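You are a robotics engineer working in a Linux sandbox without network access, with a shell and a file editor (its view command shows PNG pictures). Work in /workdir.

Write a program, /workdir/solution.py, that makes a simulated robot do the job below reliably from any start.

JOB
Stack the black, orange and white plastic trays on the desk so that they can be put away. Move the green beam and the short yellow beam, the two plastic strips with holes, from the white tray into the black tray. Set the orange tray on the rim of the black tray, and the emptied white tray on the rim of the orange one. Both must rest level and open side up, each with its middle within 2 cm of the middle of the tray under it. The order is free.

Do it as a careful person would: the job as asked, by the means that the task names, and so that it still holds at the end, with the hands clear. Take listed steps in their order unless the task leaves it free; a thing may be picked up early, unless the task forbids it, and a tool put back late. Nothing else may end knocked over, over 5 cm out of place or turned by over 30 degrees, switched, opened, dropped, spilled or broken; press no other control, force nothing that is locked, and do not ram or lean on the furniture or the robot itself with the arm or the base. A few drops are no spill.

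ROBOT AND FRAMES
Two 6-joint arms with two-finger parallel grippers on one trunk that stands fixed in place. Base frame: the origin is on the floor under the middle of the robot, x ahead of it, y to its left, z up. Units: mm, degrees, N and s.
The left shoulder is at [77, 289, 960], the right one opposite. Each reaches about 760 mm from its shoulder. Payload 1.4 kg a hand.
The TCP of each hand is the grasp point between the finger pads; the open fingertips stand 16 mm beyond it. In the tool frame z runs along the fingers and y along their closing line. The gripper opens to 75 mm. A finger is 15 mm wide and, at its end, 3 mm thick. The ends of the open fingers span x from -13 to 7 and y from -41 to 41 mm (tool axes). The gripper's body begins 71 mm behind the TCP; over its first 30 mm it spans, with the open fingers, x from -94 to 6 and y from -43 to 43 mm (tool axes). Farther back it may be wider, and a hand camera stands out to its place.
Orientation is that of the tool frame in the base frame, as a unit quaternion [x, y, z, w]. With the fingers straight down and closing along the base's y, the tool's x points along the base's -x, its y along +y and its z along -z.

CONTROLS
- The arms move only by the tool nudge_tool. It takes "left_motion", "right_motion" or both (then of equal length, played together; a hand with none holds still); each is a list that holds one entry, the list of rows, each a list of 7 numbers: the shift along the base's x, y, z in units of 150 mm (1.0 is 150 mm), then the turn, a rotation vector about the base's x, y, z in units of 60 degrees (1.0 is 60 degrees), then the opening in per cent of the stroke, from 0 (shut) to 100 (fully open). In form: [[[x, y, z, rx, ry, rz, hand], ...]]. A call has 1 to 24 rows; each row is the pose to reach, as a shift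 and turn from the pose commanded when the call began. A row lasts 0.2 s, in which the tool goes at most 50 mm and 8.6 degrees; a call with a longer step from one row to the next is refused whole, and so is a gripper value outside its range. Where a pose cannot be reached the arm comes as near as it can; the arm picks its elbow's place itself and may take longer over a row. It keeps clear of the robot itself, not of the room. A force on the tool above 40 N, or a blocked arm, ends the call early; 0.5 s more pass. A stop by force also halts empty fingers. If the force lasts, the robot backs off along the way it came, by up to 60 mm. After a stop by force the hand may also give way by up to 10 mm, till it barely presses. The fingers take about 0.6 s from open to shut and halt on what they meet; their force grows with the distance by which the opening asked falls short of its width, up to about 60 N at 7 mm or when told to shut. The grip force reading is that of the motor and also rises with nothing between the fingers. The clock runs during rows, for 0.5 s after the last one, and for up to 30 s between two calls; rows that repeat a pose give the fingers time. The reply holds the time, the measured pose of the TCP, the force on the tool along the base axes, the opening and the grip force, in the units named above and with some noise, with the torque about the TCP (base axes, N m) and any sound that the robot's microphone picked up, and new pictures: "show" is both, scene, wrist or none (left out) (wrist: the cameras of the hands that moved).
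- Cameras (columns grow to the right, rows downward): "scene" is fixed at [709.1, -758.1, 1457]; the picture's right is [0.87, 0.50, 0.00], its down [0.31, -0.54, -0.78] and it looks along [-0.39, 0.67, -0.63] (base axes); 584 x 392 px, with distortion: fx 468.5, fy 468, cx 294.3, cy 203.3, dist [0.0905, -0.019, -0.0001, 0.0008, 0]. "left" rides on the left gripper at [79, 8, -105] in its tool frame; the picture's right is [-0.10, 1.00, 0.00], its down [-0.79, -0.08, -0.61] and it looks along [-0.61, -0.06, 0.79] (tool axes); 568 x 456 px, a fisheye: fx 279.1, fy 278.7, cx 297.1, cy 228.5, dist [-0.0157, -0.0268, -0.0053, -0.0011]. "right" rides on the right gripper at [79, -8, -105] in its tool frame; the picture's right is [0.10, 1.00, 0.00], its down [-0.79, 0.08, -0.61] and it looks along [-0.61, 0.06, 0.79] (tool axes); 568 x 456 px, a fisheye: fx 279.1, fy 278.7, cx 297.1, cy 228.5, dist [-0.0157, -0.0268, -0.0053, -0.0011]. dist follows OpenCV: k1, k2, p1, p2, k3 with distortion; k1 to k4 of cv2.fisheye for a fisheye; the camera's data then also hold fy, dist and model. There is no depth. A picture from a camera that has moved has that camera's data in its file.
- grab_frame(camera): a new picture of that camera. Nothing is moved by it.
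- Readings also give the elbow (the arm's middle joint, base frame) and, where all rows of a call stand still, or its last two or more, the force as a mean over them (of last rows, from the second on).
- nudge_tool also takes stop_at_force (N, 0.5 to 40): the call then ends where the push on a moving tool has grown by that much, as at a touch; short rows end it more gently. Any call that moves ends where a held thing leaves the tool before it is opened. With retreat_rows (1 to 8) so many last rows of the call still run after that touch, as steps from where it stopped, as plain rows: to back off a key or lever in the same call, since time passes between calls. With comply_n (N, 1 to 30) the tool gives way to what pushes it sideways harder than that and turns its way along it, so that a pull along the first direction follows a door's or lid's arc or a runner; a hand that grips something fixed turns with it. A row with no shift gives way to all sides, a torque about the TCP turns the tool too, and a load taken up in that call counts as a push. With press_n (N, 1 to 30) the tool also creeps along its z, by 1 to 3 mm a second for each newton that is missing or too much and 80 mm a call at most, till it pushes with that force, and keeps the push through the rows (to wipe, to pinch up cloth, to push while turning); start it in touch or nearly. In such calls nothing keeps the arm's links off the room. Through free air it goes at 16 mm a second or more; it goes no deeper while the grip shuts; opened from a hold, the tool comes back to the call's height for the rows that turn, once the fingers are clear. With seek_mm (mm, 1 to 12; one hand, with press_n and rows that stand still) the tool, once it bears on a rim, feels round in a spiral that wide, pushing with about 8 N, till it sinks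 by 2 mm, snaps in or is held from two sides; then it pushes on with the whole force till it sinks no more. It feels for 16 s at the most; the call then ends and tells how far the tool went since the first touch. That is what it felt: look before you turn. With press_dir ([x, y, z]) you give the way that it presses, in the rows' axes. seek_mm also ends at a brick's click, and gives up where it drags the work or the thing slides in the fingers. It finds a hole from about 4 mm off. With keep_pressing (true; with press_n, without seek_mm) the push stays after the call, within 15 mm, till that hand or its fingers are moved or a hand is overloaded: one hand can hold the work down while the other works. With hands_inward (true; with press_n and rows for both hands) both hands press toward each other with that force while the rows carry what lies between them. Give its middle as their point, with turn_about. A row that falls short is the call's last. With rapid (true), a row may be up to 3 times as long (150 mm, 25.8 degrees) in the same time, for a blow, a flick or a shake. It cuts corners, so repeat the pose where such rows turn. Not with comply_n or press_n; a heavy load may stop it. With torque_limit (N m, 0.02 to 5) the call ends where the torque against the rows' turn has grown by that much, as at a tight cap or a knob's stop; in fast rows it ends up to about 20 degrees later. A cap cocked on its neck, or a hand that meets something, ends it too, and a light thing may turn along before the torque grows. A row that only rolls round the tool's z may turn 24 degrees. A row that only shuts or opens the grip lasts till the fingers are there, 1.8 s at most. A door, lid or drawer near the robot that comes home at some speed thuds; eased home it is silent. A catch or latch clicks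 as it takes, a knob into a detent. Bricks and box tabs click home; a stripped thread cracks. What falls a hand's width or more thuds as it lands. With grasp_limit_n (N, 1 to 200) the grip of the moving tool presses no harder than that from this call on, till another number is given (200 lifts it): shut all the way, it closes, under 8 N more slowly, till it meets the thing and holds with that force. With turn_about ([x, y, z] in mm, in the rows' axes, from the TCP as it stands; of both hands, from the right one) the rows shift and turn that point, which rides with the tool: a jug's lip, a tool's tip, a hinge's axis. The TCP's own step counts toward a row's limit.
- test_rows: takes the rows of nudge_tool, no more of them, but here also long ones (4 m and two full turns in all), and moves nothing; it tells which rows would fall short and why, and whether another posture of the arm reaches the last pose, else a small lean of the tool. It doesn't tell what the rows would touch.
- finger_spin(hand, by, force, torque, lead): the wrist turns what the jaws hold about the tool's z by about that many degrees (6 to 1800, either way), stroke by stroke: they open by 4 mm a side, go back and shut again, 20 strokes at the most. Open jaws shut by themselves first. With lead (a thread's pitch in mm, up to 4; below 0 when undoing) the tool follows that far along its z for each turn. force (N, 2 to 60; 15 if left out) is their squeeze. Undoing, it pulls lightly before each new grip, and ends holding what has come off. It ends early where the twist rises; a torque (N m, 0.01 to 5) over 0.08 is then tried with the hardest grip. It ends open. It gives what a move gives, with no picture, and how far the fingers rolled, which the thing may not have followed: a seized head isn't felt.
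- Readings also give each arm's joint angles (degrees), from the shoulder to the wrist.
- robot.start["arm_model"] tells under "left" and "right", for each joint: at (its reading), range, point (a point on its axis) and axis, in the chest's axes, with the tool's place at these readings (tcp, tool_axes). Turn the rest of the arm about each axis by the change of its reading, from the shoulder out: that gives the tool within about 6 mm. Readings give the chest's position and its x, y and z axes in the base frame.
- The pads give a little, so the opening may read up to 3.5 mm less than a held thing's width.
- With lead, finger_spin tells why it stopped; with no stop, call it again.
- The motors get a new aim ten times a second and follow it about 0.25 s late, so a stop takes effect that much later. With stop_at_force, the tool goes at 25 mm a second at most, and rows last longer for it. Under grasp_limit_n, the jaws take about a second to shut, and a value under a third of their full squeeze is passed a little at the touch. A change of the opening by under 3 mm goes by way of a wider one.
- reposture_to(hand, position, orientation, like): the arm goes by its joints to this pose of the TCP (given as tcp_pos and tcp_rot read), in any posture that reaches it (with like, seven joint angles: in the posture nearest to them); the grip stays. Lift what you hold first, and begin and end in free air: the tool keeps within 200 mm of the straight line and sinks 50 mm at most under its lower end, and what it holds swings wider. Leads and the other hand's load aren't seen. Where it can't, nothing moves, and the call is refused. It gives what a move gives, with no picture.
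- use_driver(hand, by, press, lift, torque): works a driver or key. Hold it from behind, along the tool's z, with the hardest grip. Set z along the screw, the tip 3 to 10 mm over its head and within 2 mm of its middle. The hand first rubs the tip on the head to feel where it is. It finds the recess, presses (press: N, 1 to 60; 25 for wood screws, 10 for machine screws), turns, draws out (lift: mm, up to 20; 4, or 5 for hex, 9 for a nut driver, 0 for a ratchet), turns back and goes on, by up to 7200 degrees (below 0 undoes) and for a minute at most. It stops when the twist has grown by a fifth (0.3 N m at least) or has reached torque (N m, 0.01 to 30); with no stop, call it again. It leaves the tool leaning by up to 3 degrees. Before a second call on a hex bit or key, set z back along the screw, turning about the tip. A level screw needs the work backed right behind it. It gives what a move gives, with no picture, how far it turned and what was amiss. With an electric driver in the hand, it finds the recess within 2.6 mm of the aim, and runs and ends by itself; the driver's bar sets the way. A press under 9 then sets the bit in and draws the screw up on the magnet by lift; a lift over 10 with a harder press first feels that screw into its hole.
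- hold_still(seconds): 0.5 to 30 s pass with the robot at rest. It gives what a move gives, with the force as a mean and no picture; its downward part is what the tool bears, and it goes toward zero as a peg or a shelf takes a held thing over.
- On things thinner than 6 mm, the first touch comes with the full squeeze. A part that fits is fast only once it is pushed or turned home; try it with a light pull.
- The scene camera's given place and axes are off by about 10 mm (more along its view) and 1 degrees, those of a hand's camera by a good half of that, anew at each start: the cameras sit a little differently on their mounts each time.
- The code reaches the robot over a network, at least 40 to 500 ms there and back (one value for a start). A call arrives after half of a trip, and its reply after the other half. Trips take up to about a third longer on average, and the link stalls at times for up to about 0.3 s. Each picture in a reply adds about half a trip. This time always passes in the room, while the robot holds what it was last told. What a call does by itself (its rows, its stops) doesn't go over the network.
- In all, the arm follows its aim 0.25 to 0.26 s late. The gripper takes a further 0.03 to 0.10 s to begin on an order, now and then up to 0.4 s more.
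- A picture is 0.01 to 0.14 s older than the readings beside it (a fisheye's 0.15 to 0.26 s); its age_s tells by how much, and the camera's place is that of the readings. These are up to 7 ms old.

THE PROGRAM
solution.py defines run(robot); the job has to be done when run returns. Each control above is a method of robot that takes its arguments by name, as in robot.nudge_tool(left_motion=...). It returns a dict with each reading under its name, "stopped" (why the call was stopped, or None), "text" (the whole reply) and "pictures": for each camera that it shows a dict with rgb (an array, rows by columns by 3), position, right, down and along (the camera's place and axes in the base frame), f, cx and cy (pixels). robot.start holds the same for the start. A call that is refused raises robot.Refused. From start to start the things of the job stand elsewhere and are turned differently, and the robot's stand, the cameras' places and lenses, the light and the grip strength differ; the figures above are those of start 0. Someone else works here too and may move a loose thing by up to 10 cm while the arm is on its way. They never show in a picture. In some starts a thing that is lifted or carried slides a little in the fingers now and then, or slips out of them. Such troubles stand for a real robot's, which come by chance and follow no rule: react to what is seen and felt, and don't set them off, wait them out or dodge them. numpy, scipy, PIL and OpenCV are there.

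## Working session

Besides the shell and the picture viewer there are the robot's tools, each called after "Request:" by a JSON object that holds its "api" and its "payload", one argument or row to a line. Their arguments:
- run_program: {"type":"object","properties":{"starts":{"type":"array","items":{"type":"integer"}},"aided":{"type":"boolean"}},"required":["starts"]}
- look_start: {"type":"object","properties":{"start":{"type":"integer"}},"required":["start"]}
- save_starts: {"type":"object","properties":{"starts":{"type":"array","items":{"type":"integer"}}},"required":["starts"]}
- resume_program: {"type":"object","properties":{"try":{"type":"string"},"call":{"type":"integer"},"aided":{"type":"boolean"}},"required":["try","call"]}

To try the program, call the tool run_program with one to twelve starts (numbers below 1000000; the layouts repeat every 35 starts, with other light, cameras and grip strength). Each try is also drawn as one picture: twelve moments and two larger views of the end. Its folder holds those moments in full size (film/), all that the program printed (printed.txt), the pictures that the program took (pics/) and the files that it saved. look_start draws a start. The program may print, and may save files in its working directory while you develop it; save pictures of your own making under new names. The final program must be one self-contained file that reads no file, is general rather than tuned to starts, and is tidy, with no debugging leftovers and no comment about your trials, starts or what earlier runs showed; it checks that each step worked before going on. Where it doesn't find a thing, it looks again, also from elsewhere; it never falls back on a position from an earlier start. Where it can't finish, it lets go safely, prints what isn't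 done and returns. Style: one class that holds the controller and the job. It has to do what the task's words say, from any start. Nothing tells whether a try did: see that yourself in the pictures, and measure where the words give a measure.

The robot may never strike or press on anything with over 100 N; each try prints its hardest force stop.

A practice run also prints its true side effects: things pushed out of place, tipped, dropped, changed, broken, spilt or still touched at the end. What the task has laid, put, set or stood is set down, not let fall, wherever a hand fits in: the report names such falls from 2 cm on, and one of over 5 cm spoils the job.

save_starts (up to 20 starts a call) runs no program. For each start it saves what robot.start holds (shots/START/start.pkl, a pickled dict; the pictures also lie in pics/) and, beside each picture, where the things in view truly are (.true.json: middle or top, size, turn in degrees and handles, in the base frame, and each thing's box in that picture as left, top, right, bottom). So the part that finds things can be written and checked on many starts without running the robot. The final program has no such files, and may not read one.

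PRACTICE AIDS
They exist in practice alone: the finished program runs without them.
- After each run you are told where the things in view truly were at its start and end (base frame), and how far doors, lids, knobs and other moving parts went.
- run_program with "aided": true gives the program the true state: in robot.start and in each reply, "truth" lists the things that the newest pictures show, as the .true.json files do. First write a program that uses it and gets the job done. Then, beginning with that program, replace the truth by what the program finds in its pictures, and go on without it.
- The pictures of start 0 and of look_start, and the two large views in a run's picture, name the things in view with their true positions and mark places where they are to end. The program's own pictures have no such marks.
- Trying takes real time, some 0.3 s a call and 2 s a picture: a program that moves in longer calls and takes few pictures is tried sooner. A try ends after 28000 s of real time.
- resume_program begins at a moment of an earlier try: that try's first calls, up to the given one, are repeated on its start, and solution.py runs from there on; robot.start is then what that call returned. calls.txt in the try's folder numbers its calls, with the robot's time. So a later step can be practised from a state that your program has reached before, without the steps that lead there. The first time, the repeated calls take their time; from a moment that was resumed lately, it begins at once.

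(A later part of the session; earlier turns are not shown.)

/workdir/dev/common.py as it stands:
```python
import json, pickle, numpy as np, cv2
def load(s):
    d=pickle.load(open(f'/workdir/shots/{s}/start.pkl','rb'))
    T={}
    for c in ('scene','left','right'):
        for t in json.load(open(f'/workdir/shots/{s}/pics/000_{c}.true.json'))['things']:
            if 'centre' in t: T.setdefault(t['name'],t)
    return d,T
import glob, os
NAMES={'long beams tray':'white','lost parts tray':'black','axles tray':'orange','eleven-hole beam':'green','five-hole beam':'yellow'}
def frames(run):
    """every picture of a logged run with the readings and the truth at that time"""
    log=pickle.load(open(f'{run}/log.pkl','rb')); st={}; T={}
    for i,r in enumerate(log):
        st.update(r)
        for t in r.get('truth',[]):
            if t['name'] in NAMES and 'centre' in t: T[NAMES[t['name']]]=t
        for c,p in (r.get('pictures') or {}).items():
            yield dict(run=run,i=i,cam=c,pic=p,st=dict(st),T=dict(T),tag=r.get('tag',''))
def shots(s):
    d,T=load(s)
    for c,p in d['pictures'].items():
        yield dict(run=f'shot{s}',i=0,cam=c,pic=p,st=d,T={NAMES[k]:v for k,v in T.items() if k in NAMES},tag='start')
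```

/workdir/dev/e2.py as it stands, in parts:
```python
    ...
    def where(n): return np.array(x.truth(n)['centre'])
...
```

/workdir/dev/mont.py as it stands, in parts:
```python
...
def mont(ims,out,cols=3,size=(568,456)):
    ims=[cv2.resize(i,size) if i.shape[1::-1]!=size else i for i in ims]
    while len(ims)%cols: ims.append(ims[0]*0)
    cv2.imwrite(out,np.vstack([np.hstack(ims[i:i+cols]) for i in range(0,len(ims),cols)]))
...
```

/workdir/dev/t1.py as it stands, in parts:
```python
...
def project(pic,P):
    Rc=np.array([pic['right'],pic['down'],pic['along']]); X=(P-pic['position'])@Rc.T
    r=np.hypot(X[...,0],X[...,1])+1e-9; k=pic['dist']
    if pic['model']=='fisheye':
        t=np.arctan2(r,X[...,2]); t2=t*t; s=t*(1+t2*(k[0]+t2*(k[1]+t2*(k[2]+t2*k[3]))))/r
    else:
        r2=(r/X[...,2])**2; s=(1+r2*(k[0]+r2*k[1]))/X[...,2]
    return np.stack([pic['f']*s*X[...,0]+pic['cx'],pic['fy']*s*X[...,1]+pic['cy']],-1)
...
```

View /workdir/dev/m0.png

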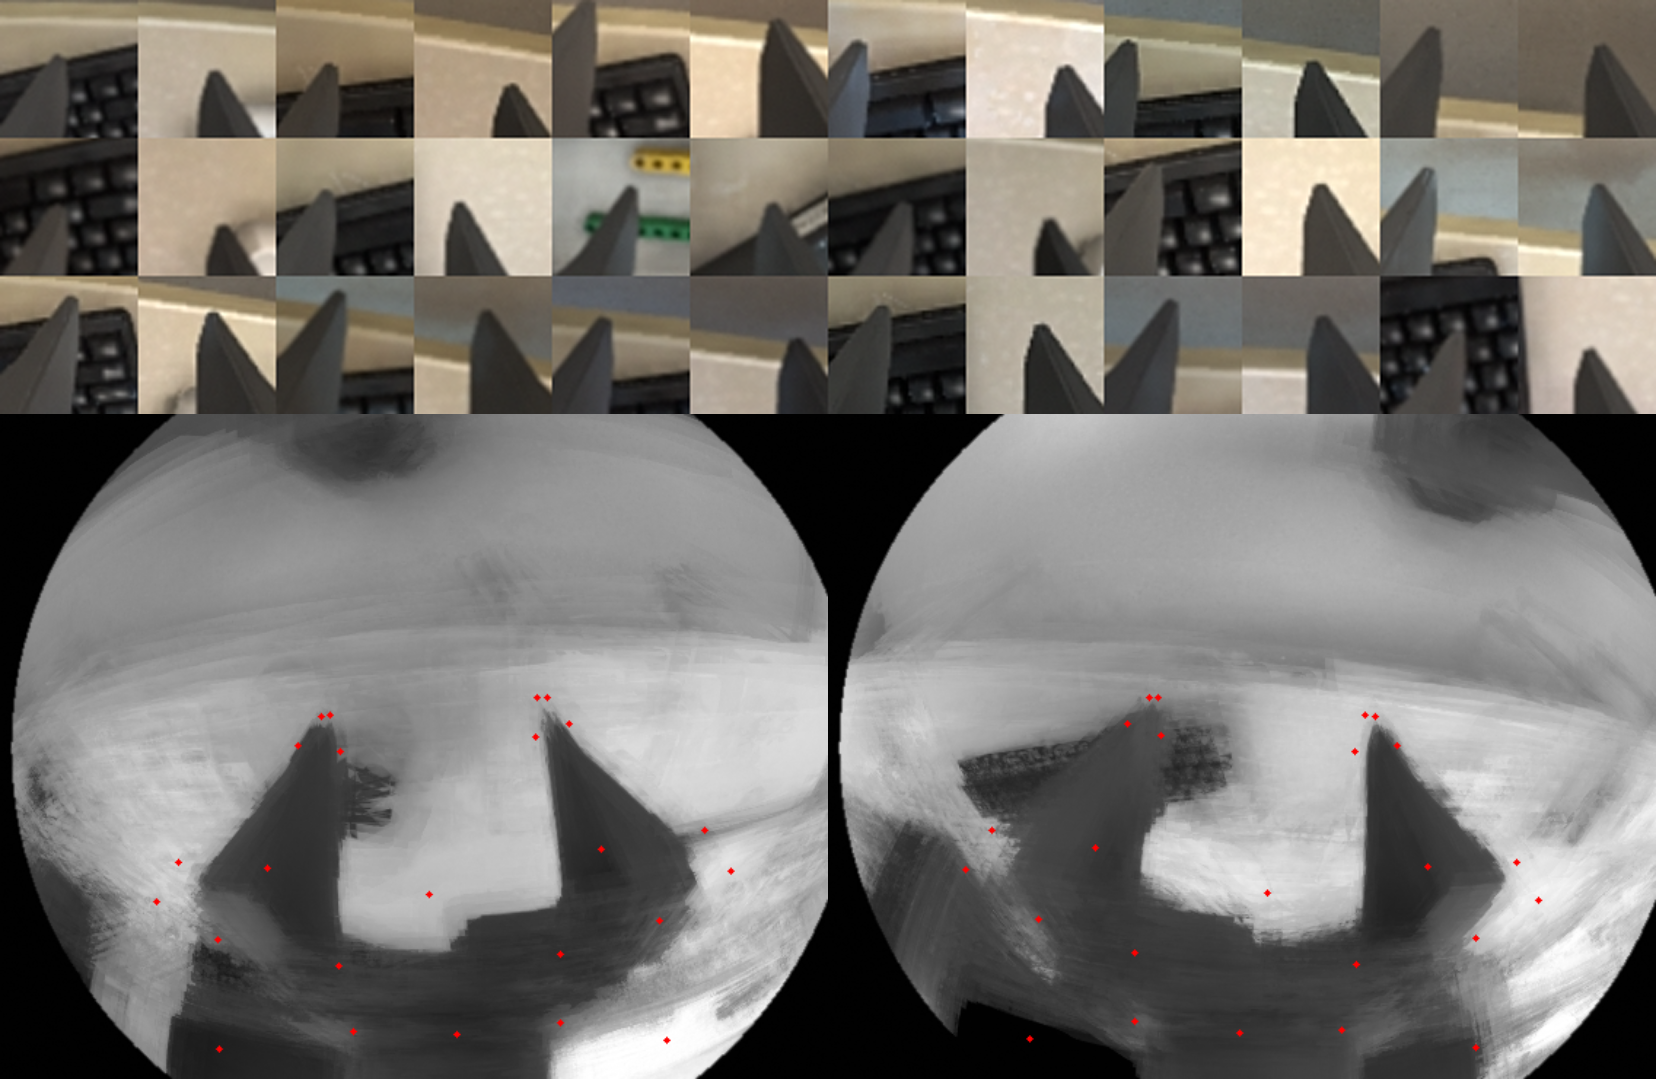

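```bash
cd /workdir; cat > dev/tips2.py <<'E'
import sys; sys.path.insert(0,'/workdir/dev')
from t1 import *
def tip_pixel(rgb,guess,inside):
    v=cv2.GaussianBlur(rgb.max(2).astype(np.float32),(0,0),0.7)
    u0,v0=np.int32(guess)-[32,30]
    w=v[v0:v0+75,u0:u0+65]
    iu,iv=np.int32(inside)
    level=np.median(v[iv-4:iv+5,iu-4:iu+5])
    back=np.percentile(w[:45],60)
    if back<1.5*level+10: return None
    n,lab=cv2.connectedComponents((w<(level+back)/2).astype(np.uint8),connectivity=4)
    row=lab[-1]; 
    if not row.any(): return None
    k=np.bincount(row[row>0]).argmax(); m=lab==k
    wd=m.sum(1); top=np.argmax(wd>=2)
    if top<3 or top>55 or not (4<=wd[top+4]<=13 and 8<=wd[top+14]<=24): return None
    return np.array([u0+np.nonzero(m[top:top+3])[1].mean(),v0+top-.5])
if __name__=='__main__':
  np.set_printoptions(precision=1,suppress=True,linewidth=200)
  res={}
  for f in [f for s in range(35) for f in shots(s)]+[f for r in sorted(glob.glob('runs/00[34]*')) for f in frames(r)]:
    c=f['cam']
    if c=='scene': continue
    R=Rot.from_quat(f['st'][c+'_tcp_rot']).as_matrix(); p=np.array(f['st'][c+'_tcp_pos']); w=f['st'][c+'_grip_width']
    if w<25: continue
    out=[]
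    for sg in (-1,1):
        g=project(f['pic'],p+R@np.array([2,sg*(w/2+1.5),16])); ins=project(f['pic'],p+R@np.array([5,sg*(w/2+9),-35]))
        t=tip_pixel(f['pic']['rgb'],g,ins)
        out.append(None if t is None else t-g)
    if out[0] is not None and out[1] is not None:
        res.setdefault(f['run']+c,[]).append(np.r_[(out[0]+out[1])/2,out[1]-out[0],w])
  A=np.array([v[0] for k,v in res.items() if k.startswith('shot')]); print(len(A),A.mean(0),A.std(0))
  for k,v in res.items():
    if not k.startswith('shot'): print(k,*[x for x in v])
E
python3 dev/tips2.py
```

```text
21 [  0.4 -10.4   5.   -0.1  75. ] [5.9 6.1 8.3 1.5 0.1]
runs/003_start0left [  0.8 -10.7   2.8  -0.7  74.9] [ -0.2 -11.    1.4  -0.2  34.1] [ -0.4 -10.1   1.2  -0.1  34.1]
runs/003_start0right [ 1.9  0.3  0.8  0.1 34.1] [ 1.8  1.4  1.2 -0.8 34.1] [ 1.3  1.7  0.2  1.2 34.1]
runs/004_start13right [  1.5 -15.1   1.2   1.1  34. ]
runs/004_start13left [-2.   0.5  3.9 -0.3 33.7]
runs/004_start19right [ 2.6  2.4  4.6  1.2 34.1] [ 16.   -9.5  28.9 -21.8  34.1]
runs/004_start19left [-0.7 -2.3 -2.2 -0.3 33.3] [-0.7 -1.4 -2.1 -0.3 33.3]
runs/004_start25right [ -1.9 -18.1   4.6   2.1  75.1] [ -2.6 -18.7   2.5   1.1  34.1]
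runs/004_start25left [-2.7 -7.9 -1.  -0.1 34.1]
runs/004_start3right [ 1.2  0.3  3.   0.1 34.1]
runs/004_start3left [-0.8 -8.6  2.1 -0.3 33.5] [-0.7 -9.1  2.7 -1.3 33.5]
runs/004_start32right [  4.3 -12.6   0.6  -0.   74.7] [  5.  -12.6   0.5   0.4  33.2]
runs/004_start32left [  1.5 -15.7   6.3  -0.   34.4] [  1.6 -14.5   6.8  -0.1  34.4]
runs/004_start7left [  5.3 -14.2  25.6  -3.1  75. ] [  5.7 -13.   13.6  -2.2  33.3] [  5.6 -14.   13.8  -2.3  33.3]
```

```bash
cd /workdir; cat > dev/tips3.py <<'E'
import sys; sys.path.insert(0,'/workdir/dev')
from tips2 import *
from scipy.optimize import least_squares
np.set_printoptions(precision=1,suppress=True,linewidth=200)
def ray(pic,uv):
    x=(uv[...,0]-pic['cx'])/pic['f']; y=(uv[...,1]-pic['cy'])/pic['fy']; r=np.hypot(x,y); t=r.copy(); k=pic['dist']
    for _ in range(12): t2=t*t; t=r/(1+t2*(k[0]+t2*(k[1]+t2*(k[2]+t2*k[3]))))
    return np.stack([np.sin(t)*x/r,np.sin(t)*y/r,np.cos(t)],-1)@np.array([pic['right'],pic['down'],pic['along']])
A=0;B=0;n=0;offs=[]
for f in [f for s in range(35) for f in shots(s)]:
    c=f['cam']
    if c=='scene': continue
    R=Rot.from_quat(f['st'][c+'_tcp_rot']).as_matrix(); p=np.array(f['st'][c+'_tcp_pos']); w=f['st'][c+'_grip_width']
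    P=np.array([p+R@np.array([7,sg*(w/2+1.5),16]) for sg in (-1,1)])
    obs=[tip_pixel(f['pic']['rgb'],project(f['pic'],P[i]),project(f['pic'],p+R@np.array([5,sg*(w/2+9),-35]))) for i,sg in enumerate((-1,1))]
    if obs[0] is None or obs[1] is None: continue
    r=least_squares(lambda d:(project(f['pic'],P-d)-obs).ravel(),np.zeros(3))
    if r.cost>2: continue
    offs.append(R.T@r.x)
    g=np.log(f['pic']['rgb'].astype(np.float32).mean(2)+8); g=cv2.GaussianBlur(g,(0,0),.7)
    mag=np.minimum(np.hypot(cv2.Sobel(g,5,1,0),cv2.Sobel(g,5,0,1)),1.5)
    for sg in (-1,1):
        Z,Y=np.meshgrid(np.arange(25,-80,-.2),np.arange(-10,45,.2),indexing='ij')
        uv=project(f['pic'],p-r.x+np.stack([Z*0+7,sg*(w/2+Y),Z],-1)@R.T).astype(np.float32)
        A=A+cv2.remap(mag,uv[...,0],uv[...,1],1)
        Z,X=np.meshgrid(np.arange(25,-80,-.2),np.arange(-70,20,.2),indexing='ij')
        uv=project(f['pic'],p-r.x+np.stack([X,sg*(w/2+Z*0),Z],-1)@R.T).astype(np.float32)
        B=B+cv2.remap(mag,uv[...,0],uv[...,1],1); n+=1
offs=np.array(offs); print(len(offs),offs.mean(0),offs.std(0),np.abs(offs).max(0))
A/=n;B/=n
for z in range(14,-62,-4):
    i=int((25-z)/.2)
    a=A[i]; b=B[i]
    print(z,'outer y',round(-10+.2*(55+np.argmax(a[55:])),1),round(a[55:].max(),2),'inner x',round(-70+.2*np.argmax(b[:375]),1),round(b[:375].max(),2))
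cv2.imwrite('dev/m0.png',np.uint8(np.clip(np.hstack([A,B])*170,0,255)))
E
python3 dev/tips3.py
```

```text
21 [-2.1  0.   1.1] [5.2 3.1 6.4] [13.3  5.7 15.3]
14 outer y 2.6 1.41 inner x -6.6 1.34
10 outer y 3.2 1.42 inner x -10.2 1.35
6 outer y 4.0 1.43 inner x -14.4 1.34
2 outer y 4.8 1.43 inner x -17.0 1.24
-2 outer y 5.4 1.41 inner x -19.8 1.17
-6 outer y 6.2 1.39 inner x -22.6 1.2
-10 outer y 7.0 1.35 inner x -25.4 1.17
-14 outer y 8.4 1.32 inner x -27.2 1.12
-18 outer y 10.2 1.37 inner x -30.6 1.2
-22 outer y 12.0 1.27 inner x -32.8 1.19
-26 outer y 13.6 1.32 inner x -35.0 1.26
-30 outer y 15.4 1.28 inner x -37.6 1.23
-34 outer y 17.2 1.26 inner x -39.6 1.15
-38 outer y 19.0 1.2 inner x -45.6 0.84
-42 outer y 20.6 1.2 inner x -47.2 0.73
-46 outer y 22.2 1.12 inner x -68.4 0.67
-50 outer y 23.4 1.05 inner x -55.4 0.67
-54 outer y 24.4 0.99 inner x -47.4 0.68
-58 outer y 24.8 0.94 inner x -37.8 0.66
```

View /workdir/dev/m0.png

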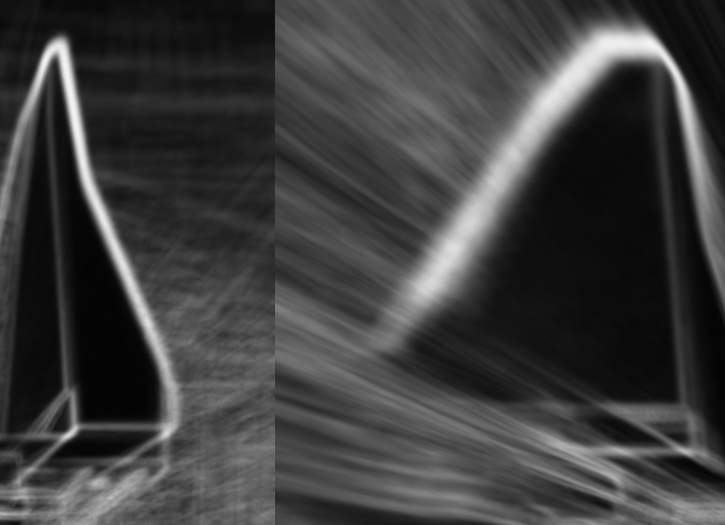

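```bash
cd /workdir; mkdir -p src; cat > src/a_head.py <<'E'
"""Move two beams into the black tray and stack the orange and the white tray on it.

Lengths are in mm and angles in degrees. A pose is a 4 x 4 matrix in the robot's base frame.
"""
import itertools
from types import SimpleNamespace

import cv2
import numpy as np
from scipy.spatial.transform import Rotation

DESK = 740.0                                  # height of the desk top
TRAY_HALF = np.array([95.0, 65.0])            # a tray's pose is that of the middle of its underside
TRAY_HEIGHT, TRAY_CORNER, TRAY_WALL, TRAY_FLOOR = 40.0, 12.0, 2.5, 4.0
BEAM_LENGTH = {"green": 109.0, "yellow": 49.0}
BEAM_WIDTH = 10.0
STROKE = 75.0                                 # the gripper's widest opening
X, Y, Z = np.eye(3)


# ---------------------------------------------------------------- geometry

def turn(vector):
    """Rotation matrices for rotation vectors in degrees."""
    vector = np.asarray(vector, float)
    return Rotation.from_rotvec(vector.reshape(-1, 3), degrees=True).as_matrix().reshape(vector.shape + (3,))


def turn_of(rotation):
    """Rotation vectors in degrees for rotation matrices."""
    return Rotation.from_matrix(rotation.reshape(-1, 3, 3)).as_rotvec(degrees=True).reshape(rotation.shape[:-1])


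def pose(position, rotation=np.eye(3)):
    position = np.asarray(position, float)
    result = np.zeros(np.broadcast_shapes(position.shape[:-1], rotation.shape[:-2]) + (4, 4))
    result[..., :3, :3], result[..., :3, 3], result[..., 3, 3] = rotation, position, 1.0
    return result


def level_pose(position, yaw):
    return pose(position, turn(np.multiply.outer(yaw, Z)))


def place(frame, points):
    """Points given in a frame (or in each of many frames), in the base frame."""
    return np.asarray(points, float) @ np.swapaxes(frame[..., :3, :3], -1, -2) + frame[..., None, :3, 3]


def moved(frame, step):
    """A frame after a step: a shift (3 numbers) and a turn about its own origin (3 numbers)."""
    return pose(frame[..., :3, 3] + step[..., :3], turn(step[..., 3:]) @ frame[..., :3, :3])


def step_between(start, end):
    rotation = end[..., :3, :3] @ np.swapaxes(start[..., :3, :3], -1, -2)
    return np.concatenate([end[..., :3, 3] - start[..., :3, 3], turn_of(rotation)], -1)


def yaw_of(frame):
    return np.degrees(np.arctan2(frame[..., 1, 0], frame[..., 0, 0]))


def tilt_of(frame):
    return np.degrees(np.arccos(np.clip(frame[..., 2, 2], -1, 1)))


def norm(vector):
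    return np.linalg.norm(vector, axis=-1)


def unit(vector):
    return vector / (norm(vector)[..., None] + 1e-9)


def grid(*axes):
    return np.stack(np.meshgrid(*axes, indexing="ij"), -1).reshape(-1, len(axes)).astype(float)


def tray_outline(count):
    """Evenly spaced points round a tray, seen from above, and their outward normals."""
    angles = np.radians(grid(range(0, 360, 90), np.linspace(0, 90, 7)))
    normals = np.c_[np.cos(angles.sum(1)), np.sin(angles.sum(1))]
    corners = np.sign(np.c_[np.cos(angles[:, 0] + 0.7), np.sin(angles[:, 0] + 0.7)]) * (TRAY_HALF - TRAY_CORNER)
    ring = np.c_[corners + TRAY_CORNER * normals, normals]
    ring = np.vstack([ring, ring[:1]])
    length = np.r_[0, np.cumsum(norm(np.diff(ring[:, :2], axis=0)))]
    at = (np.arange(count) + 0.5) / count * length[-1]
    ring = np.stack([np.interp(at, length, column) for column in ring.T], 1)
    return np.c_[ring[:, :2], np.zeros(count)], unit(np.c_[ring[:, 2:], np.zeros(count)])


def tray_shell(count=48):
    ring = tray_outline(count)[0]
    return np.vstack([ring, ring + TRAY_HEIGHT * Z])


def hand_parts(opening):
    """The corners of both fingers and of the gripper's body in the tool frame."""
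    finger = np.array([[7, 0, 16], [7, 2.5, 16], [-5, 0, 16], [-15, 0, 6], [7, 7.5, -12], [7, 23, -46],
                       [7, 25, -62], [7, 0, -62], [-55, 0, -62], [-55, 25, -62]]) + opening / 2 * Y
    return [finger, finger * [1, -1, 1], grid([7, -94], [-45, 0, 45], [-66, -100])]


E
cat > src/b_vision.py <<'E'
# ---------------------------------------------------------------- pictures

def make_view(picture):
    """A picture with its camera, its colour masks and the maps in which edges are sought."""
    rgb = cv2.GaussianBlur(np.asarray(picture["rgb"], np.float32), (0, 0), 0.7)
    red, green, blue = np.moveaxis(rgb, -1, 0)
    peak = rgb.max(-1)
    bright = peak / np.percentile(peak, 82)
    vivid = (peak - rgb.min(-1)) / (peak + 15)
    light = np.log(rgb.mean(-1) + 10)
    warm = (red - blue) / (red + blue + 25)
    axes = np.array([picture["right"], picture["down"], picture["along"]], float).T
    view = SimpleNamespace(
        camera=pose(picture["position"], Rotation.from_matrix(axes).as_matrix()),
        focal=np.array([picture["f"], picture.get("fy", picture["f"])]),
        centre=np.array([picture["cx"], picture["cy"]]),
        dist=np.r_[picture.get("dist", []), np.zeros(5)],
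        fisheye=picture.get("model") == "fisheye",
        rgb=rgb, light=light,
        edges={"white": (light - 1.2 * warm) / 0.035, "orange": warm / 0.06, "black": -light / 0.11},
        colours={"white": (bright > 0.5) & (vivid < 0.3),
                 "orange": (warm > 0.33) & (green < 0.68 * red),
                 "black": (bright < 0.6) & (vivid < 0.4),
                 "yellow": (warm > 0.36) & (green > 0.66 * red) & (green < 1.05 * red),
                 "green": (green > 1.3 * red + 4) & (green > 1.12 * blue + 2)},
        hidden=np.zeros(peak.shape, np.uint8))
    if view.fisheye:
        view.hidden[:] = 1
        cv2.circle(view.hidden, tuple(int(c) for c in view.centre), int(view.focal[0]), 0, -1)
    view.hidden[:3], view.hidden[-3:], view.hidden[:, :3], view.hidden[:, -3:] = 1, 1, 1, 1
    return view


def project(view, points):
    local = (points - view.camera[:3, 3]) @ view.camera[:3, :3]
    k, radius = view.dist, np.hypot(local[..., 0], local[..., 1]) + 1e-9
    angle = np.minimum(np.arctan2(radius, local[..., 2]), 1.45 if view.fisheye else 0.95)
    if view.fisheye:
        square = angle * angle
        spread = angle * (1 + square * (k[0] + square * (k[1] + square * (k[2] + square * k[3]))))
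    else:
        square = np.tan(angle) ** 2
        spread = np.tan(angle) * (1 + square * (k[0] + square * (k[1] + square * k[4])))
    return local[..., :2] * (spread / radius)[..., None] * view.focal + view.centre


def rays(view, pixels):
    """The directions in which the camera sees these pixels."""
    angles = np.linspace(0, 1.2 if view.fisheye else 0.9, 200)
    probes = place(view.camera, np.c_[np.sin(angles), 0 * angles, np.cos(angles)])
    spreads = (project(view, probes)[:, 0] - view.centre[0]) / view.focal[0]
    offset = (pixels - view.centre) / view.focal
    angle = np.interp(norm(offset), spreads, angles)[..., None]
    return np.concatenate([unit(offset) * np.sin(angle), np.cos(angle)], -1) @ view.camera[:3, :3].T


def sample(image, pixels, outside=0.0):
    flat = pixels.reshape(-1, 2).astype(np.float32)
    padded = np.zeros((-(-len(flat) // 1024) * 1024, 2), np.float32)
    padded[:len(flat)] = flat
    values = cv2.remap(image.astype(np.float32, copy=False), padded.reshape(-1, 1024, 2), None,
                       cv2.INTER_LINEAR, borderMode=cv2.BORDER_CONSTANT, borderValue=outside)
    return values.ravel()[:len(flat)].reshape(pixels.shape[:-1])


def cover(view, points, margin):
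    """Mask of the part of the picture that a convex body covers, widened by some pixels."""
    mask = np.zeros_like(view.hidden)
    hull = cv2.convexHull(np.int32(np.round(project(view, points))))
    cv2.fillConvexPoly(mask, hull, 1)
    if margin:
        cv2.polylines(mask, [hull], True, 1, 2 * margin)
    return mask


def mount_error(looks):
    """How far a hand's camera sits from its stated place (tool frame), from the fingers' outline.

    Each look is a view, the tool's pose and the opening."""
    lines = [([7, 2.4, 15], [7, 7.2, -12], 10), ([7, 8.4, -14], [7, 22.2, -46], 10), ([7, 0.7, 16], [7, 1.7, 16], 3),
             ([-14.4, 0, 6], [-6, 0, 15], 4), ([-37.6, 0, -30], [-17, 0, 2], 8)]
    outline = np.vstack([np.linspace(a, b, n) for a, b, n in lines])
    along = np.vstack([np.tile(unit(np.subtract(b, a)), (n, 1)) for a, b, n in lines])
    view, tool, _ = looks[0]
    axes = tool[:3, :3].T @ view.camera[:3, :3]
    best = np.zeros(3)
    for steps, blur in ((grid(*[np.arange(-13.5, 14, 1.5)] * 2, np.arange(-30, 31, 2)), 1.6),
                        (grid(*[np.arange(-1.5, 1.6, 0.25)] * 2, np.arange(-3, 3.1, 0.5)), 0.5)):
        errors, score = best + steps @ axes.T, 0.0
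        for (view, tool, opening), side in itertools.product(looks, (1, -1)):
            points = place(tool, (outline + opening / 2 * Y) * [1, side, 1])
            tangent = project(view, points + (along * [1, side, 1]) @ tool[:3, :3].T) - project(view, points)
            outward = side * unit(tangent)[:, ::-1] * [1, -1]
            pixels = project(view, points - (errors @ tool[:3, :3].T)[:, None])
            light = cv2.GaussianBlur(np.log(view.rgb.max(-1) + 10), (0, 0), blur)
            rise = sample(light, pixels + outward) - sample(light, pixels - outward)
            rise = np.maximum(rise, -0.5 * rise)
            score = score + (rise / (rise + 0.25)).mean(1)
        best = errors[np.argmax(score)]
    return best


def tray_edges(view, colour, frames, count, reach):
    """For trays at these poses: points of the silhouette and of the rim's inner edge, how a shift of each
    shows in the picture, whether it is in view, and the strength of the picture's edges across it."""
    ring, normals = tray_outline(count)
    eye = np.einsum("kij,ki->kj", frames[:, :3, :3], view.camera[:3, 3] - frames[:, :3, 3])
    facing = eye @ normals.T > (ring * normals).sum(1)
    silhouette = ring + ~facing[..., None] * TRAY_HEIGHT * Z
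    rim = np.broadcast_to(ring - TRAY_WALL * normals + TRAY_HEIGHT * Z, silhouette.shape)
    points = place(frames, np.concatenate([silhouette, rim], 1))
    tangents = np.vstack([np.cross(Z, normals), np.cross(normals, Z)]) @ np.swapaxes(frames[:, :3, :3], 1, 2)
    across = unit(np.cross(tangents, points - view.camera[:3, 3]))
    pixels = project(view, points)
    shift = project(view, points + across) - pixels
    line = pixels[:, :, None] + np.arange(-reach - 2, reach + 3)[:, None] * unit(shift)[:, :, None]
    profile = np.concatenate([sample(view.edges[colour], line[:, :count]),
                              sample(view.light, line[:, count:]) / 0.05], 1)
    rise = (profile[..., 3:-1] - profile[..., 1:-3]) / 2
    rise = rise - 0.5 * (profile[..., 4:] - profile[..., :-4]) / 4
    if colour == "white":
        rise[:, :count][facing] = np.maximum(rise[:, :count][facing], -0.7 * rise[:, :count][facing])
    rise = np.maximum(2 * rise, 0)
    weight = np.concatenate([np.ones(facing.shape), np.where(facing, 0.8, 0.3)], 1)
    seen = sample(view.hidden, pixels, 1.0) < 0.5
    return points, across * norm(shift)[..., None], weight, seen, rise / (1 + rise)


def tray_score(view, colour, frames, count, reach):
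    """How well trays at these poses match the picture (0 to 1), and the share of their edges in view."""
    _, _, weight, seen, strength = tray_edges(view, colour, frames, count, reach)
    falloff = 1 - 0.5 * (np.arange(-reach, reach + 1) / (reach + 1)) ** 2
    match = (strength * falloff).max(-1)
    in_view = (weight * seen).sum(1)
    score = ((weight * seen * match).sum(1) + 0.3 * (weight * ~seen).sum(1) * 0.5) / (in_view + 0.5 * (weight * ~seen).sum(1))
    return score * np.clip(colour_share(view, colour, frames) / 0.75, 0, 1), in_view / weight.sum(1)


def colour_share(view, colour, frames):
    """The share of a tray's visible area that has its colour."""
    pixels = project(view, place(frames, grid([-80, -40, 0, 40, 80], [-50, 0, 50], [0.3 * TRAY_HEIGHT, 0.9 * TRAY_HEIGHT])))
    seen = sample(view.hidden, pixels, 1.0) < 0.5
    return ((sample(view.colours[colour], pixels) * seen).sum(1) + 0.4) / (seen.sum(1) + 1)


def refine_trays(view, colour, frames, anchors, stiffness, reaches):
    """Slide trays onto the picture's edges, each held to its anchor by a 6 x 6 stiffness."""
    for reach in reaches:
        points, shows, weight, seen, strength = tray_edges(view, colour, frames, 72, reach + 1)
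        inner, before, after = strength[..., 1:-1], strength[..., :-2], strength[..., 2:]
        offsets = np.arange(-reach, reach + 1)
        merit = inner * (inner >= before) * (inner >= after) * (1 - 0.5 * (offsets / (reach + 1)) ** 2)
        best = merit.argmax(-1)[..., None]
        inner, before, after, merit = (np.take_along_axis(a, best, -1)[..., 0] for a in (inner, before, after, merit))
        gap = offsets[best[..., 0]] + np.clip(0.5 * (after - before) / (2 * inner - before - after + 1e-6), -0.5, 0.5)
        slope = np.concatenate([shows, np.radians(np.cross(points - frames[:, None, :3, 3], shows))], -1)
        pull = step_between(frames, anchors) @ stiffness
        step, scale = np.zeros(pull.shape), max(0.7, 0.3 * reach)
        for width in (2 * scale, scale, scale):
            left = gap - (slope @ step[..., None])[..., 0]
            trust = 0.3 * weight * seen * merit ** 2 / (1 + (left / width) ** 2) / scale ** 2
            weighted = np.swapaxes(slope * trust[..., None], 1, 2)
            firmness = weighted @ slope + stiffness
            step = np.linalg.solve(firmness, weighted @ gap[..., None] + pull[..., None])[..., 0]
        frames = moved(frames, step)
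    return frames, firmness


def doubt(frame, shift, height, tilt, yaw, pivot=None, swing=0.0):
    """Covariance of a tray's pose, with what a turn of the camera about a pivot adds to it."""
    covariance = np.diag(np.square([shift, shift, height, tilt, tilt, yaw], dtype=float))
    if pivot is not None:
        lever = np.c_[np.radians(np.cross(np.eye(3), frame[:3, 3] - pivot)), np.eye(3)]
        covariance += swing ** 2 * lever.T @ lever
    return covariance


def fit_tray(view, colour, seeds, anchor, covariance):
    """The tray that fits the picture best, starting from these poses; None if none has its colour.

    Without an anchor, each seed is its own."""
    seeds = seeds[colour_share(view, colour, seeds) > 0.5]
    if not len(seeds):
        return None
    scale = view.focal[0] / norm(seeds[:, :3, 3] - view.camera[:3, 3]).mean()
    reach = int(np.clip(7 * scale, 3, 8))
    rough = np.concatenate([tray_score(view, colour, seeds[i:i + 3000], 24, reach)[0]
                            for i in range(0, len(seeds), 3000)])
    seeds = seeds[np.argsort(-rough)[:24]]
    stiffness = np.linalg.inv(covariance)
    anchors = seeds if anchor is None else np.broadcast_to(anchor, seeds.shape)
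    frames, firmness = refine_trays(view, colour, seeds, anchors, stiffness, (reach + 3, reach, reach, 4, 3, 2, 2, 2))
    score, in_view = tray_score(view, colour, frames, 72, 1)
    stray = step_between(anchors, frames)
    best = np.argmax(score - 0.002 * (stray @ stiffness * stray).sum(1))
    return SimpleNamespace(pose=frames[best], score=score[best], in_view=in_view[best],
                           spread=np.sqrt(np.diag(np.linalg.inv(firmness[best]))))


def fit_tray_near(view, colour, guess, covariance, count=3000):
    steps = np.random.default_rng(0).multivariate_normal(np.zeros(6), covariance, count)
    return fit_tray(view, colour, moved(guess, steps * np.linspace(0, 1.4, count)[:, None] ** 0.3), guess, covariance)


E
cat > dev/lib.py <<'E'
import sys; sys.path.insert(0,'/workdir/dev')
from common import *; from mont import mont
import time
for _f in ('a_head','b_vision'): exec(compile(open(f'/workdir/src/{_f}.py').read(),_f,'exec'))
np.set_printoptions(precision=1,suppress=True,linewidth=200)
def tool_of(st,h): return pose(st[h+'_tcp_pos'],Rotation.from_quat(st[h+'_tcp_rot']).as_matrix())
def true_pose(t): return level_pose(np.array(t['centre'])-[0,0,t['size'][2]/2],t['yaw'])
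def draw(im,view,T,col=(0,255,0),k=1):
    r=tray_outline(60)[0]
    eye=(np.linalg.inv(T)@view.camera)[:3,3]; n=tray_outline(60)[1]
    P=np.vstack([r+40*Z,r[((eye-r)*n).sum(1)>0]])
    for u in project(view,place(T,P)): cv2.circle(im,tuple(np.int32(((u+.5)*k-.5)*8)),6,col,-1,cv2.LINE_AA,3)
def bgr(view,hid=True):
    im=np.clip(view.rgb[:,:,::-1],0,255).astype(np.uint8).copy()
    if hid: im[view.hidden>0,0]=120
    return im
E
cat > dev/t2.py <<'E'
from lib import *
ims=[];E=[]
t0=time.time()
for s in range(35):
    for f in shots(s):
        c=f['cam']
        if c=='scene': continue
        v=make_view(f['pic']); T=tool_of(f['st'],c); w=f['st'][c+'_grip_width']
        e=mount_error([(v,T,w)]); E.append(e)
        v.camera[:3,3]+=T[:3,:3]@e
        im=bgr(v,False)
        for P in hand_parts(w)[:2]:
            for u in project(v,place(T,P[:7])): cv2.circle(im,tuple(np.int32(u*8)),12,(0,0,255),-1,cv2.LINE_AA,3)
        ims.append(im[160:340,110:490])
E=np.array(E); print((time.time()-t0)/70,E.mean(0),E.std(0),np.abs(E).max(0))
mont(ims,'dev/m0.png',7,(266,126))
E
python3 dev/t2.py
```

```text
0.2393153735569545 [ 0.2 -0.8  2.2] [5.4 3.5 6. ] [16.2  8.1 16.5]
```

View /workdir/dev/m0.png

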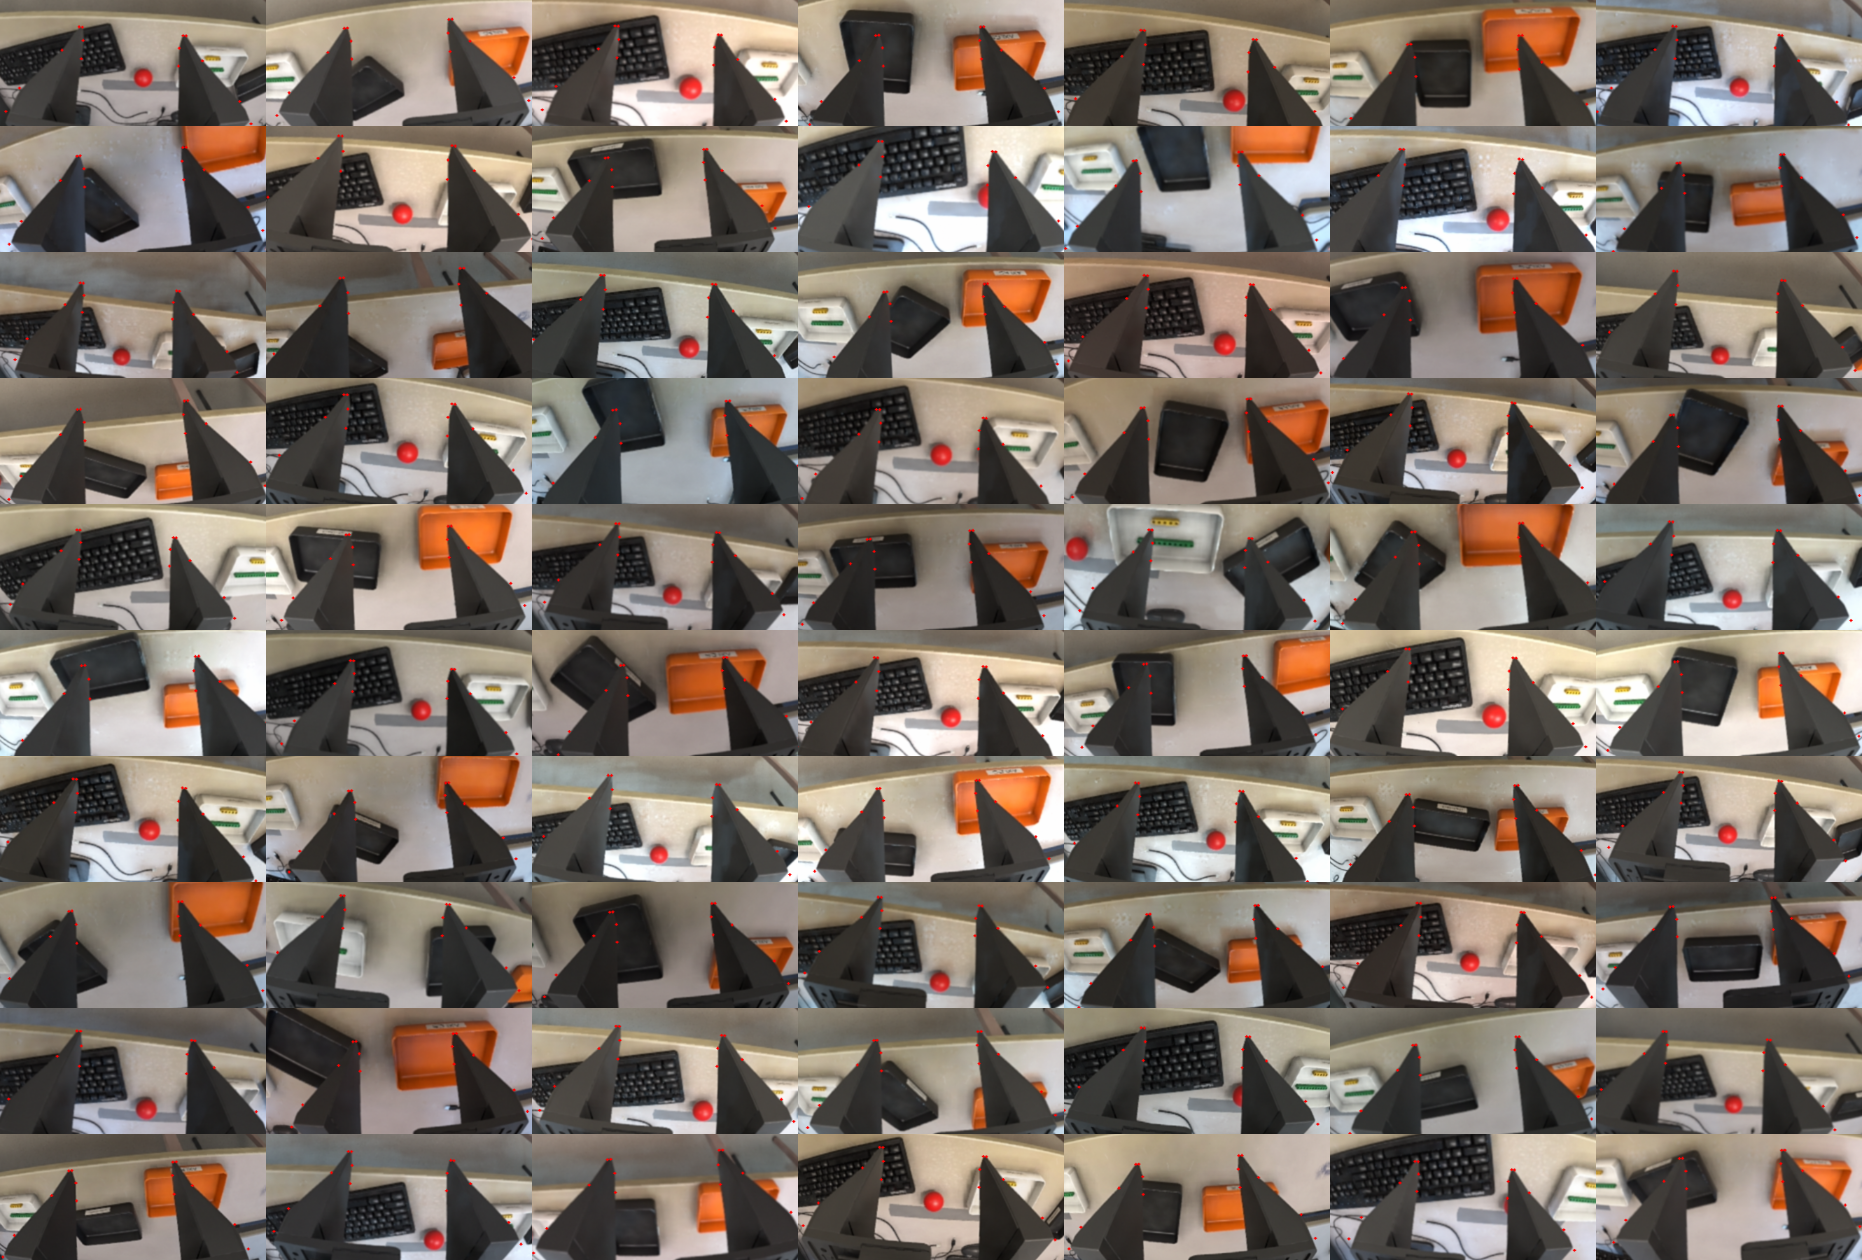

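```bash
cd /workdir; cat >> dev/lib.py <<'E'
def views(run):
    F=list(frames(run)); mount={}
    for c in ('left','right'):
        L=[(make_view(f['pic']),tool_of(f['st'],c),f['st'][c+'_grip_width']) for f in F if f['cam']==c and f['st'][c+'_grip_width']>30][:2]
        mount[c]=mount_error(L)
    for f in F:
        c=f['cam']; v=make_view(f['pic']); f['view']=v
        if c!='scene':
            T=f['tool']=tool_of(f['st'],c); v.camera[:3,3]+=T[:3,:3]@mount[c]
            for P in hand_parts(f['st'][c+'_grip_width']): v.hidden|=cover(v,place(T,P),3)
        yield f
E
cat > dev/t3.py <<'E'
from lib import *
ims=[]; rows=[]
for run in sorted(glob.glob('runs/004*')):
    print(run)
    for f in views(run):
        if f['tag'] not in ('W','B','O'): continue
        n={'W':'white','B':'black','O':'orange'}[f['tag']]; v=f['view']; T=true_pose(f['T'][n]); tool=f['tool']
        g=moved(T,np.r_[np.random.randn(2)*8,0,0,0,np.random.randn()*2])
        t0=time.time(); r=fit_tray_near(v,n,g,doubt(g,12,7,0.5,3,tool[:3,3],3.0)); dt=time.time()-t0
        true_tool=T@np.linalg.inv(r.pose)@tool; e=step_between(tool,true_tool)
        print(f['cam'][0],n[0],'%.2f %.2f'%(r.score,r.in_view),'dp',e[:3],'dr',e[3:],'tool',tool[:3,:3].T@e[3:],'sd',r.spread[[2,3,4]],'%.1f'%dt)
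        im=bgr(v); draw(im,v,r.pose); ims.append(im[:340])
mont(ims[:36],'dev/m0.png',4,(454,272))
E
python3 dev/t3.py
```

```text
runs/004_start13
r w 0.74 0.89 dp [-0.   0.2  5.5] dr [-0.9  1.5  1.9] tool [ 0.3  1.6 -2. ] sd [0.7 0.8 0.6] 0.8
r w 0.70 0.76 dp [ 1.  -2.3  3.7] dr [0.6 1.1 1.9] tool [-1.2 -0.6 -1.9] sd [0.4 0.5 1.1] 0.4
r w 0.74 0.81 dp [-3.3  0.3  4.9] dr [0.6 1.7 2.6] tool [ 0.5  1.3 -2.8] sd [0.5 0.3 0.3] 0.3
r b 0.71 0.95 dp [-0.4 -9.8  0.2] dr [-0.5 -0.2  1.9] tool [-0.3  0.1 -1.9] sd [0.8 0.3 0.6] 0.3
r b 0.64 0.84 dp [-0.6 -9.9 -0.9] dr [-1.  -0.1  2.1] tool [-0.3  0.6 -2.2] sd [0.4 0.3 0.4] 0.4
l o 0.62 0.99 dp [-2.8 -2.1  7.2] dr [-0.8 -1.8  5.2] tool [-0.4 -1.8 -5.3] sd [0.6 0.7 0.5] 0.3
l o 0.56 0.88 dp [-2.3  3.   7.9] dr [-3.3 -1.2  4.2] tool [ 1.4  0.9 -5.2] sd [0.6 0.5 0.4] 0.5
l b 0.70 0.94 dp [-5.3  1.2  7.1] dr [-1.9 -0.3  5.1] tool [-0.6 -1.2 -5.3] sd [0.5 0.6 0.4] 0.3
l b 0.61 0.54 dp [-9.8  2.1  9.6] dr [-0.4 -1.   5.4] tool [-1.  -1.1 -5.3] sd [2.1 1.5 1.6] 0.2
runs/004_start19
r w 0.70 0.93 dp [-2.1 -1.5  3.5] dr [ 1.4 -0.5 -0.1] tool [-1.2 -0.8  0.3] sd [0.7 0.7 0.5] 0.3
r w 0.71 0.81 dp [-1.5 -0.9  2.6] dr [ 1.3 -0.9 -0.8] tool [ 1.  -1.2  0.8] sd [0.4 0.3 0.7] 0.7
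r w 0.66 0.84 dp [-2.6  0.1  6.6] dr [3.  1.8 0. ] tool [-0.3  3.5 -0. ] sd [0.6 0.4 0.4] 0.4
r b 0.67 0.93 dp [-3.9 -4.5  6. ] dr [ 1.2  0.6 -0.1] tool [-1.2 -0.2  0.6] sd [0.8 0.4 0.5] 0.3
r b 0.67 0.91 dp [-4.  -4.   5.2] dr [1.1 0.3 0.1] tool [-1.  -0.4  0.5] sd [0.5 0.3 0.4] 0.3
l o 0.62 0.91 dp [-5.3 -3.9  2.8] dr [-0.1  2.7 -4. ] tool [0.4 2.6 4.1] sd [0.7 0.7 0.5] 0.3
l o 0.54 0.82 dp [-13.5  -5.3  -1.8] dr [ 0.6  3.3 -3.2] tool [-1.1  1.9  4. ] sd [0.5 0.6 0.4] 0.3
l b 0.66 0.92 dp [ 3.6 12.5  2.5] dr [ 5.1  2.4 -3.8] tool [-1.   4.8  4.6] sd [0.8 0.7 0.4] 0.6
l b 0.46 0.56 dp [-5.7  2.2 -3.9] dr [ 3.6  0.2 -3.1] tool [-2.3  2.1  3.5] sd [2.  1.2 0.8] 0.2
runs/004_start25
r w 0.71 0.88 dp [-0.4 -0.2  2.9] dr [-1.8  1.3  3.3] tool [ 1.   1.5 -3.5] sd [0.6 0.9 0.6] 0.4
r w 0.67 0.76 dp [ 1.5 -0.4  2.8] dr [-0.9  0.2  3.1] tool [-0.2  0.8 -3.1] sd [0.4 0.5 1.5] 0.3
r w 0.73 0.82 dp [-3.5 -0.2  3. ] dr [-0.5  2.9  3.6] tool [ 1.8  0.9 -4.2] sd [0.5 0.3 0.3] 0.3
r b 0.67 0.91 dp [ 3.5 -8.   3.7] dr [-4.   0.7  3.6] tool [ 0.9  3.  -4.4] sd [0.8 0.8 0.4] 0.3
r b 0.55 0.79 dp [  0.2 -10.1  -0.9] dr [-3.7  0.1  3. ] tool [ 1.1  2.3 -4. ] sd [0.5 0.5 0.3] 0.3
l o 0.65 0.94 dp [-2.7  0.2  4.2] dr [-2.2  1.6  4.6] tool [ 0.7  1.8 -5. ] sd [0.6 0.8 0.5] 0.3
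l o 0.55 0.84 dp [-2.1  0.8  2.7] dr [-3.2  1.7  4.6] tool [-0.4  3.3 -4.8] sd [0.5 0.5 0.5] 0.5
l b 0.65 0.91 dp [-4.7  5.2  3.3] dr [-0.4  2.7  5. ] tool [-0.7  2.2 -5.1] sd [0.9 0.5 0.5] 0.8
l b 0.59 0.55 dp [-6.6 14.1  8.8] dr [-0.7  2.1  3.9] tool [ 0.9  1.6 -4.1] sd [1.7 1.1 0.8] 0.2
runs/004_start3
r w 0.69 0.91 dp [ 1.2 -0.5  3.7] dr [-3.1  1.1  1.5] tool [ 2.4  1.9 -1.9] sd [0.7 0.8 0.6] 0.3
r w 0.71 0.79 dp [ 2.8 -0.5  4.3] dr [-2.6  0.3  1.7] tool [-0.5  2.5 -1.7] sd [0.4 0.4 0.9] 0.5
r w 0.61 0.84 dp [-1.5 -0.2  5. ] dr [-1.7  2.4  2.4] tool [ 2.2 -0.1 -3.1] sd [0.6 0.4 0.4] 0.3
r b 0.62 0.86 dp [ -2.9 -11.4   0.6] dr [-1.9 -1.   1.5] tool [ 1.3  0.3 -2.3] sd [0.9 0.8 0.4] 0.2
r b 0.60 0.80 dp [ 0.7 -8.2  0.8] dr [-3.1 -0.5  1.7] tool [ 1.6  1.4 -3. ] sd [0.6 0.6 0.3] 0.3
l o 0.60 0.92 dp [-6.  -4.2  3. ] dr [ 1.8  2.1 -6.3] tool [-0.5  1.6  6.7] sd [0.7 0.7 0.5] 0.3
l o 0.48 0.80 dp [-12.   -5.1   1.6] dr [ 1.9  3.7 -6.7] tool [-0.7  1.4  7.7] sd [0.8 0.5 0.6] 0.3
l b 0.69 0.93 dp [-0.8  9.9 -0.5] dr [ 4.7  1.8 -5.2] tool [-1.2  3.3  6.3] sd [0.8 0.4 0.6] 0.4
l b 0.56 0.51 dp [-6.4  7.6  2.7] dr [ 3.6  1.3 -5.7] tool [-2.   2.5  6.1] sd [2.7 1.4 1. ] 0.2
runs/004_start32
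r w 0.71 0.86 dp [-3.   0.   1.5] dr [-1.   3.7 -1.3] tool [0.7 3.8 1.2] sd [0.6 0.9 0.6] 0.3
r w 0.67 0.72 dp [-3.3 -4.   0.5] dr [-0.7  1.9 -1.3] tool [-1.8  0.7  1.3] sd [0.4 0.6 1.3] 0.3
r w 0.72 0.81 dp [-2.1  0.   1.9] dr [ 0.5  2.7 -0.6] tool [2.2 1.8 0. ] sd [0.5 0.3 0.4] 0.3
r b 0.57 0.87 dp [-3.2  0.1 -3.3] dr [-2.9  2.  -2.1] tool [2.4 3.1 1.2] sd [0.9 0.7 0.5] 0.3
r b 0.51 0.78 dp [-3.8 -9.5 -2.5] dr [-1.   3.1 -1.5] tool [0.2 3.2 1.6] sd [0.6 0.5 0.4] 0.3
l o 0.62 0.93 dp [-4.4 -1.   4.8] dr [-0.5  0.8  2. ] tool [ 0.1  0.7 -2.1] sd [0.6 0.7 0.5] 0.3
l o 0.51 0.85 dp [-3.   1.3  2.5] dr [-1.1  0.7  1.9] tool [-0.   1.1 -2. ] sd [0.4 0.5 0.3] 0.6
l b 0.57 0.91 dp [-2.1  8.1  2.7] dr [-0.4  2.3  0.9] tool [ 1.   1.7 -1.5] sd [1.  0.8 0.5] 0.3
l b 0.43 0.43 dp [-6.4 15.5  1.4] dr [-1.3  1.   0.1] tool [ 1.6  0.2 -0.4] sd [3.5 1.5 1.6] 0.2
runs/004_start7
r w 0.71 0.95 dp [-1.7 -0.4  2.6] dr [-0.6 -2.2  1.6] tool [ 0.4 -2.1 -1.8] sd [0.6 0.7 0.5] 0.5
r w 0.71 0.76 dp [1.4 3.1 3.1] dr [-1.3 -1.4  1.8] tool [ 1.6  1.1 -1.8] sd [0.6 0.6 1.4] 0.4
r w 0.73 0.82 dp [-2.5  3.8  4.2] dr [ 0.  -1.7  2.3] tool [-2.1 -0.7 -1.8] sd [0.6 0.3 0.4] 0.3
r b 0.73 0.95 dp [-5.   0.4  9.6] dr [-0.1 -2.1  1.4] tool [ 0.2 -1.8 -1.6] sd [0.8 0.6 0.5] 0.3
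r b 0.69 0.92 dp [-4.1  1.3  7.8] dr [-0.1 -2.4  1.9] tool [-0.  -2.1 -2.2] sd [0.4 0.4 0.4] 0.3
l o 0.59 0.75 dp [-8.3  0.2  0.2] dr [0.9 6.4 1.7] tool [-1.2  6.4 -1.5] sd [0.6 1.2 0.6] 0.3
l o 0.55 0.84 dp [-5.   0.5 -2.5] dr [0.8 3.8 2. ] tool [-3.1  2.9 -0.8] sd [0.4 0.4 0.3] 0.3
l b 0.67 0.81 dp [-8.  12.8  0.5] dr [4.1 4.  2.4] tool [-2.5  5.5 -1.5] sd [0.8 0.4 0.7] 0.3
l b 0.51 0.36 dp [-5.3 21.5 -2.1] dr [2.  3.1 1. ] tool [-0.3  3.7 -0.9] sd [2.3 1.  1.1] 0.2
```

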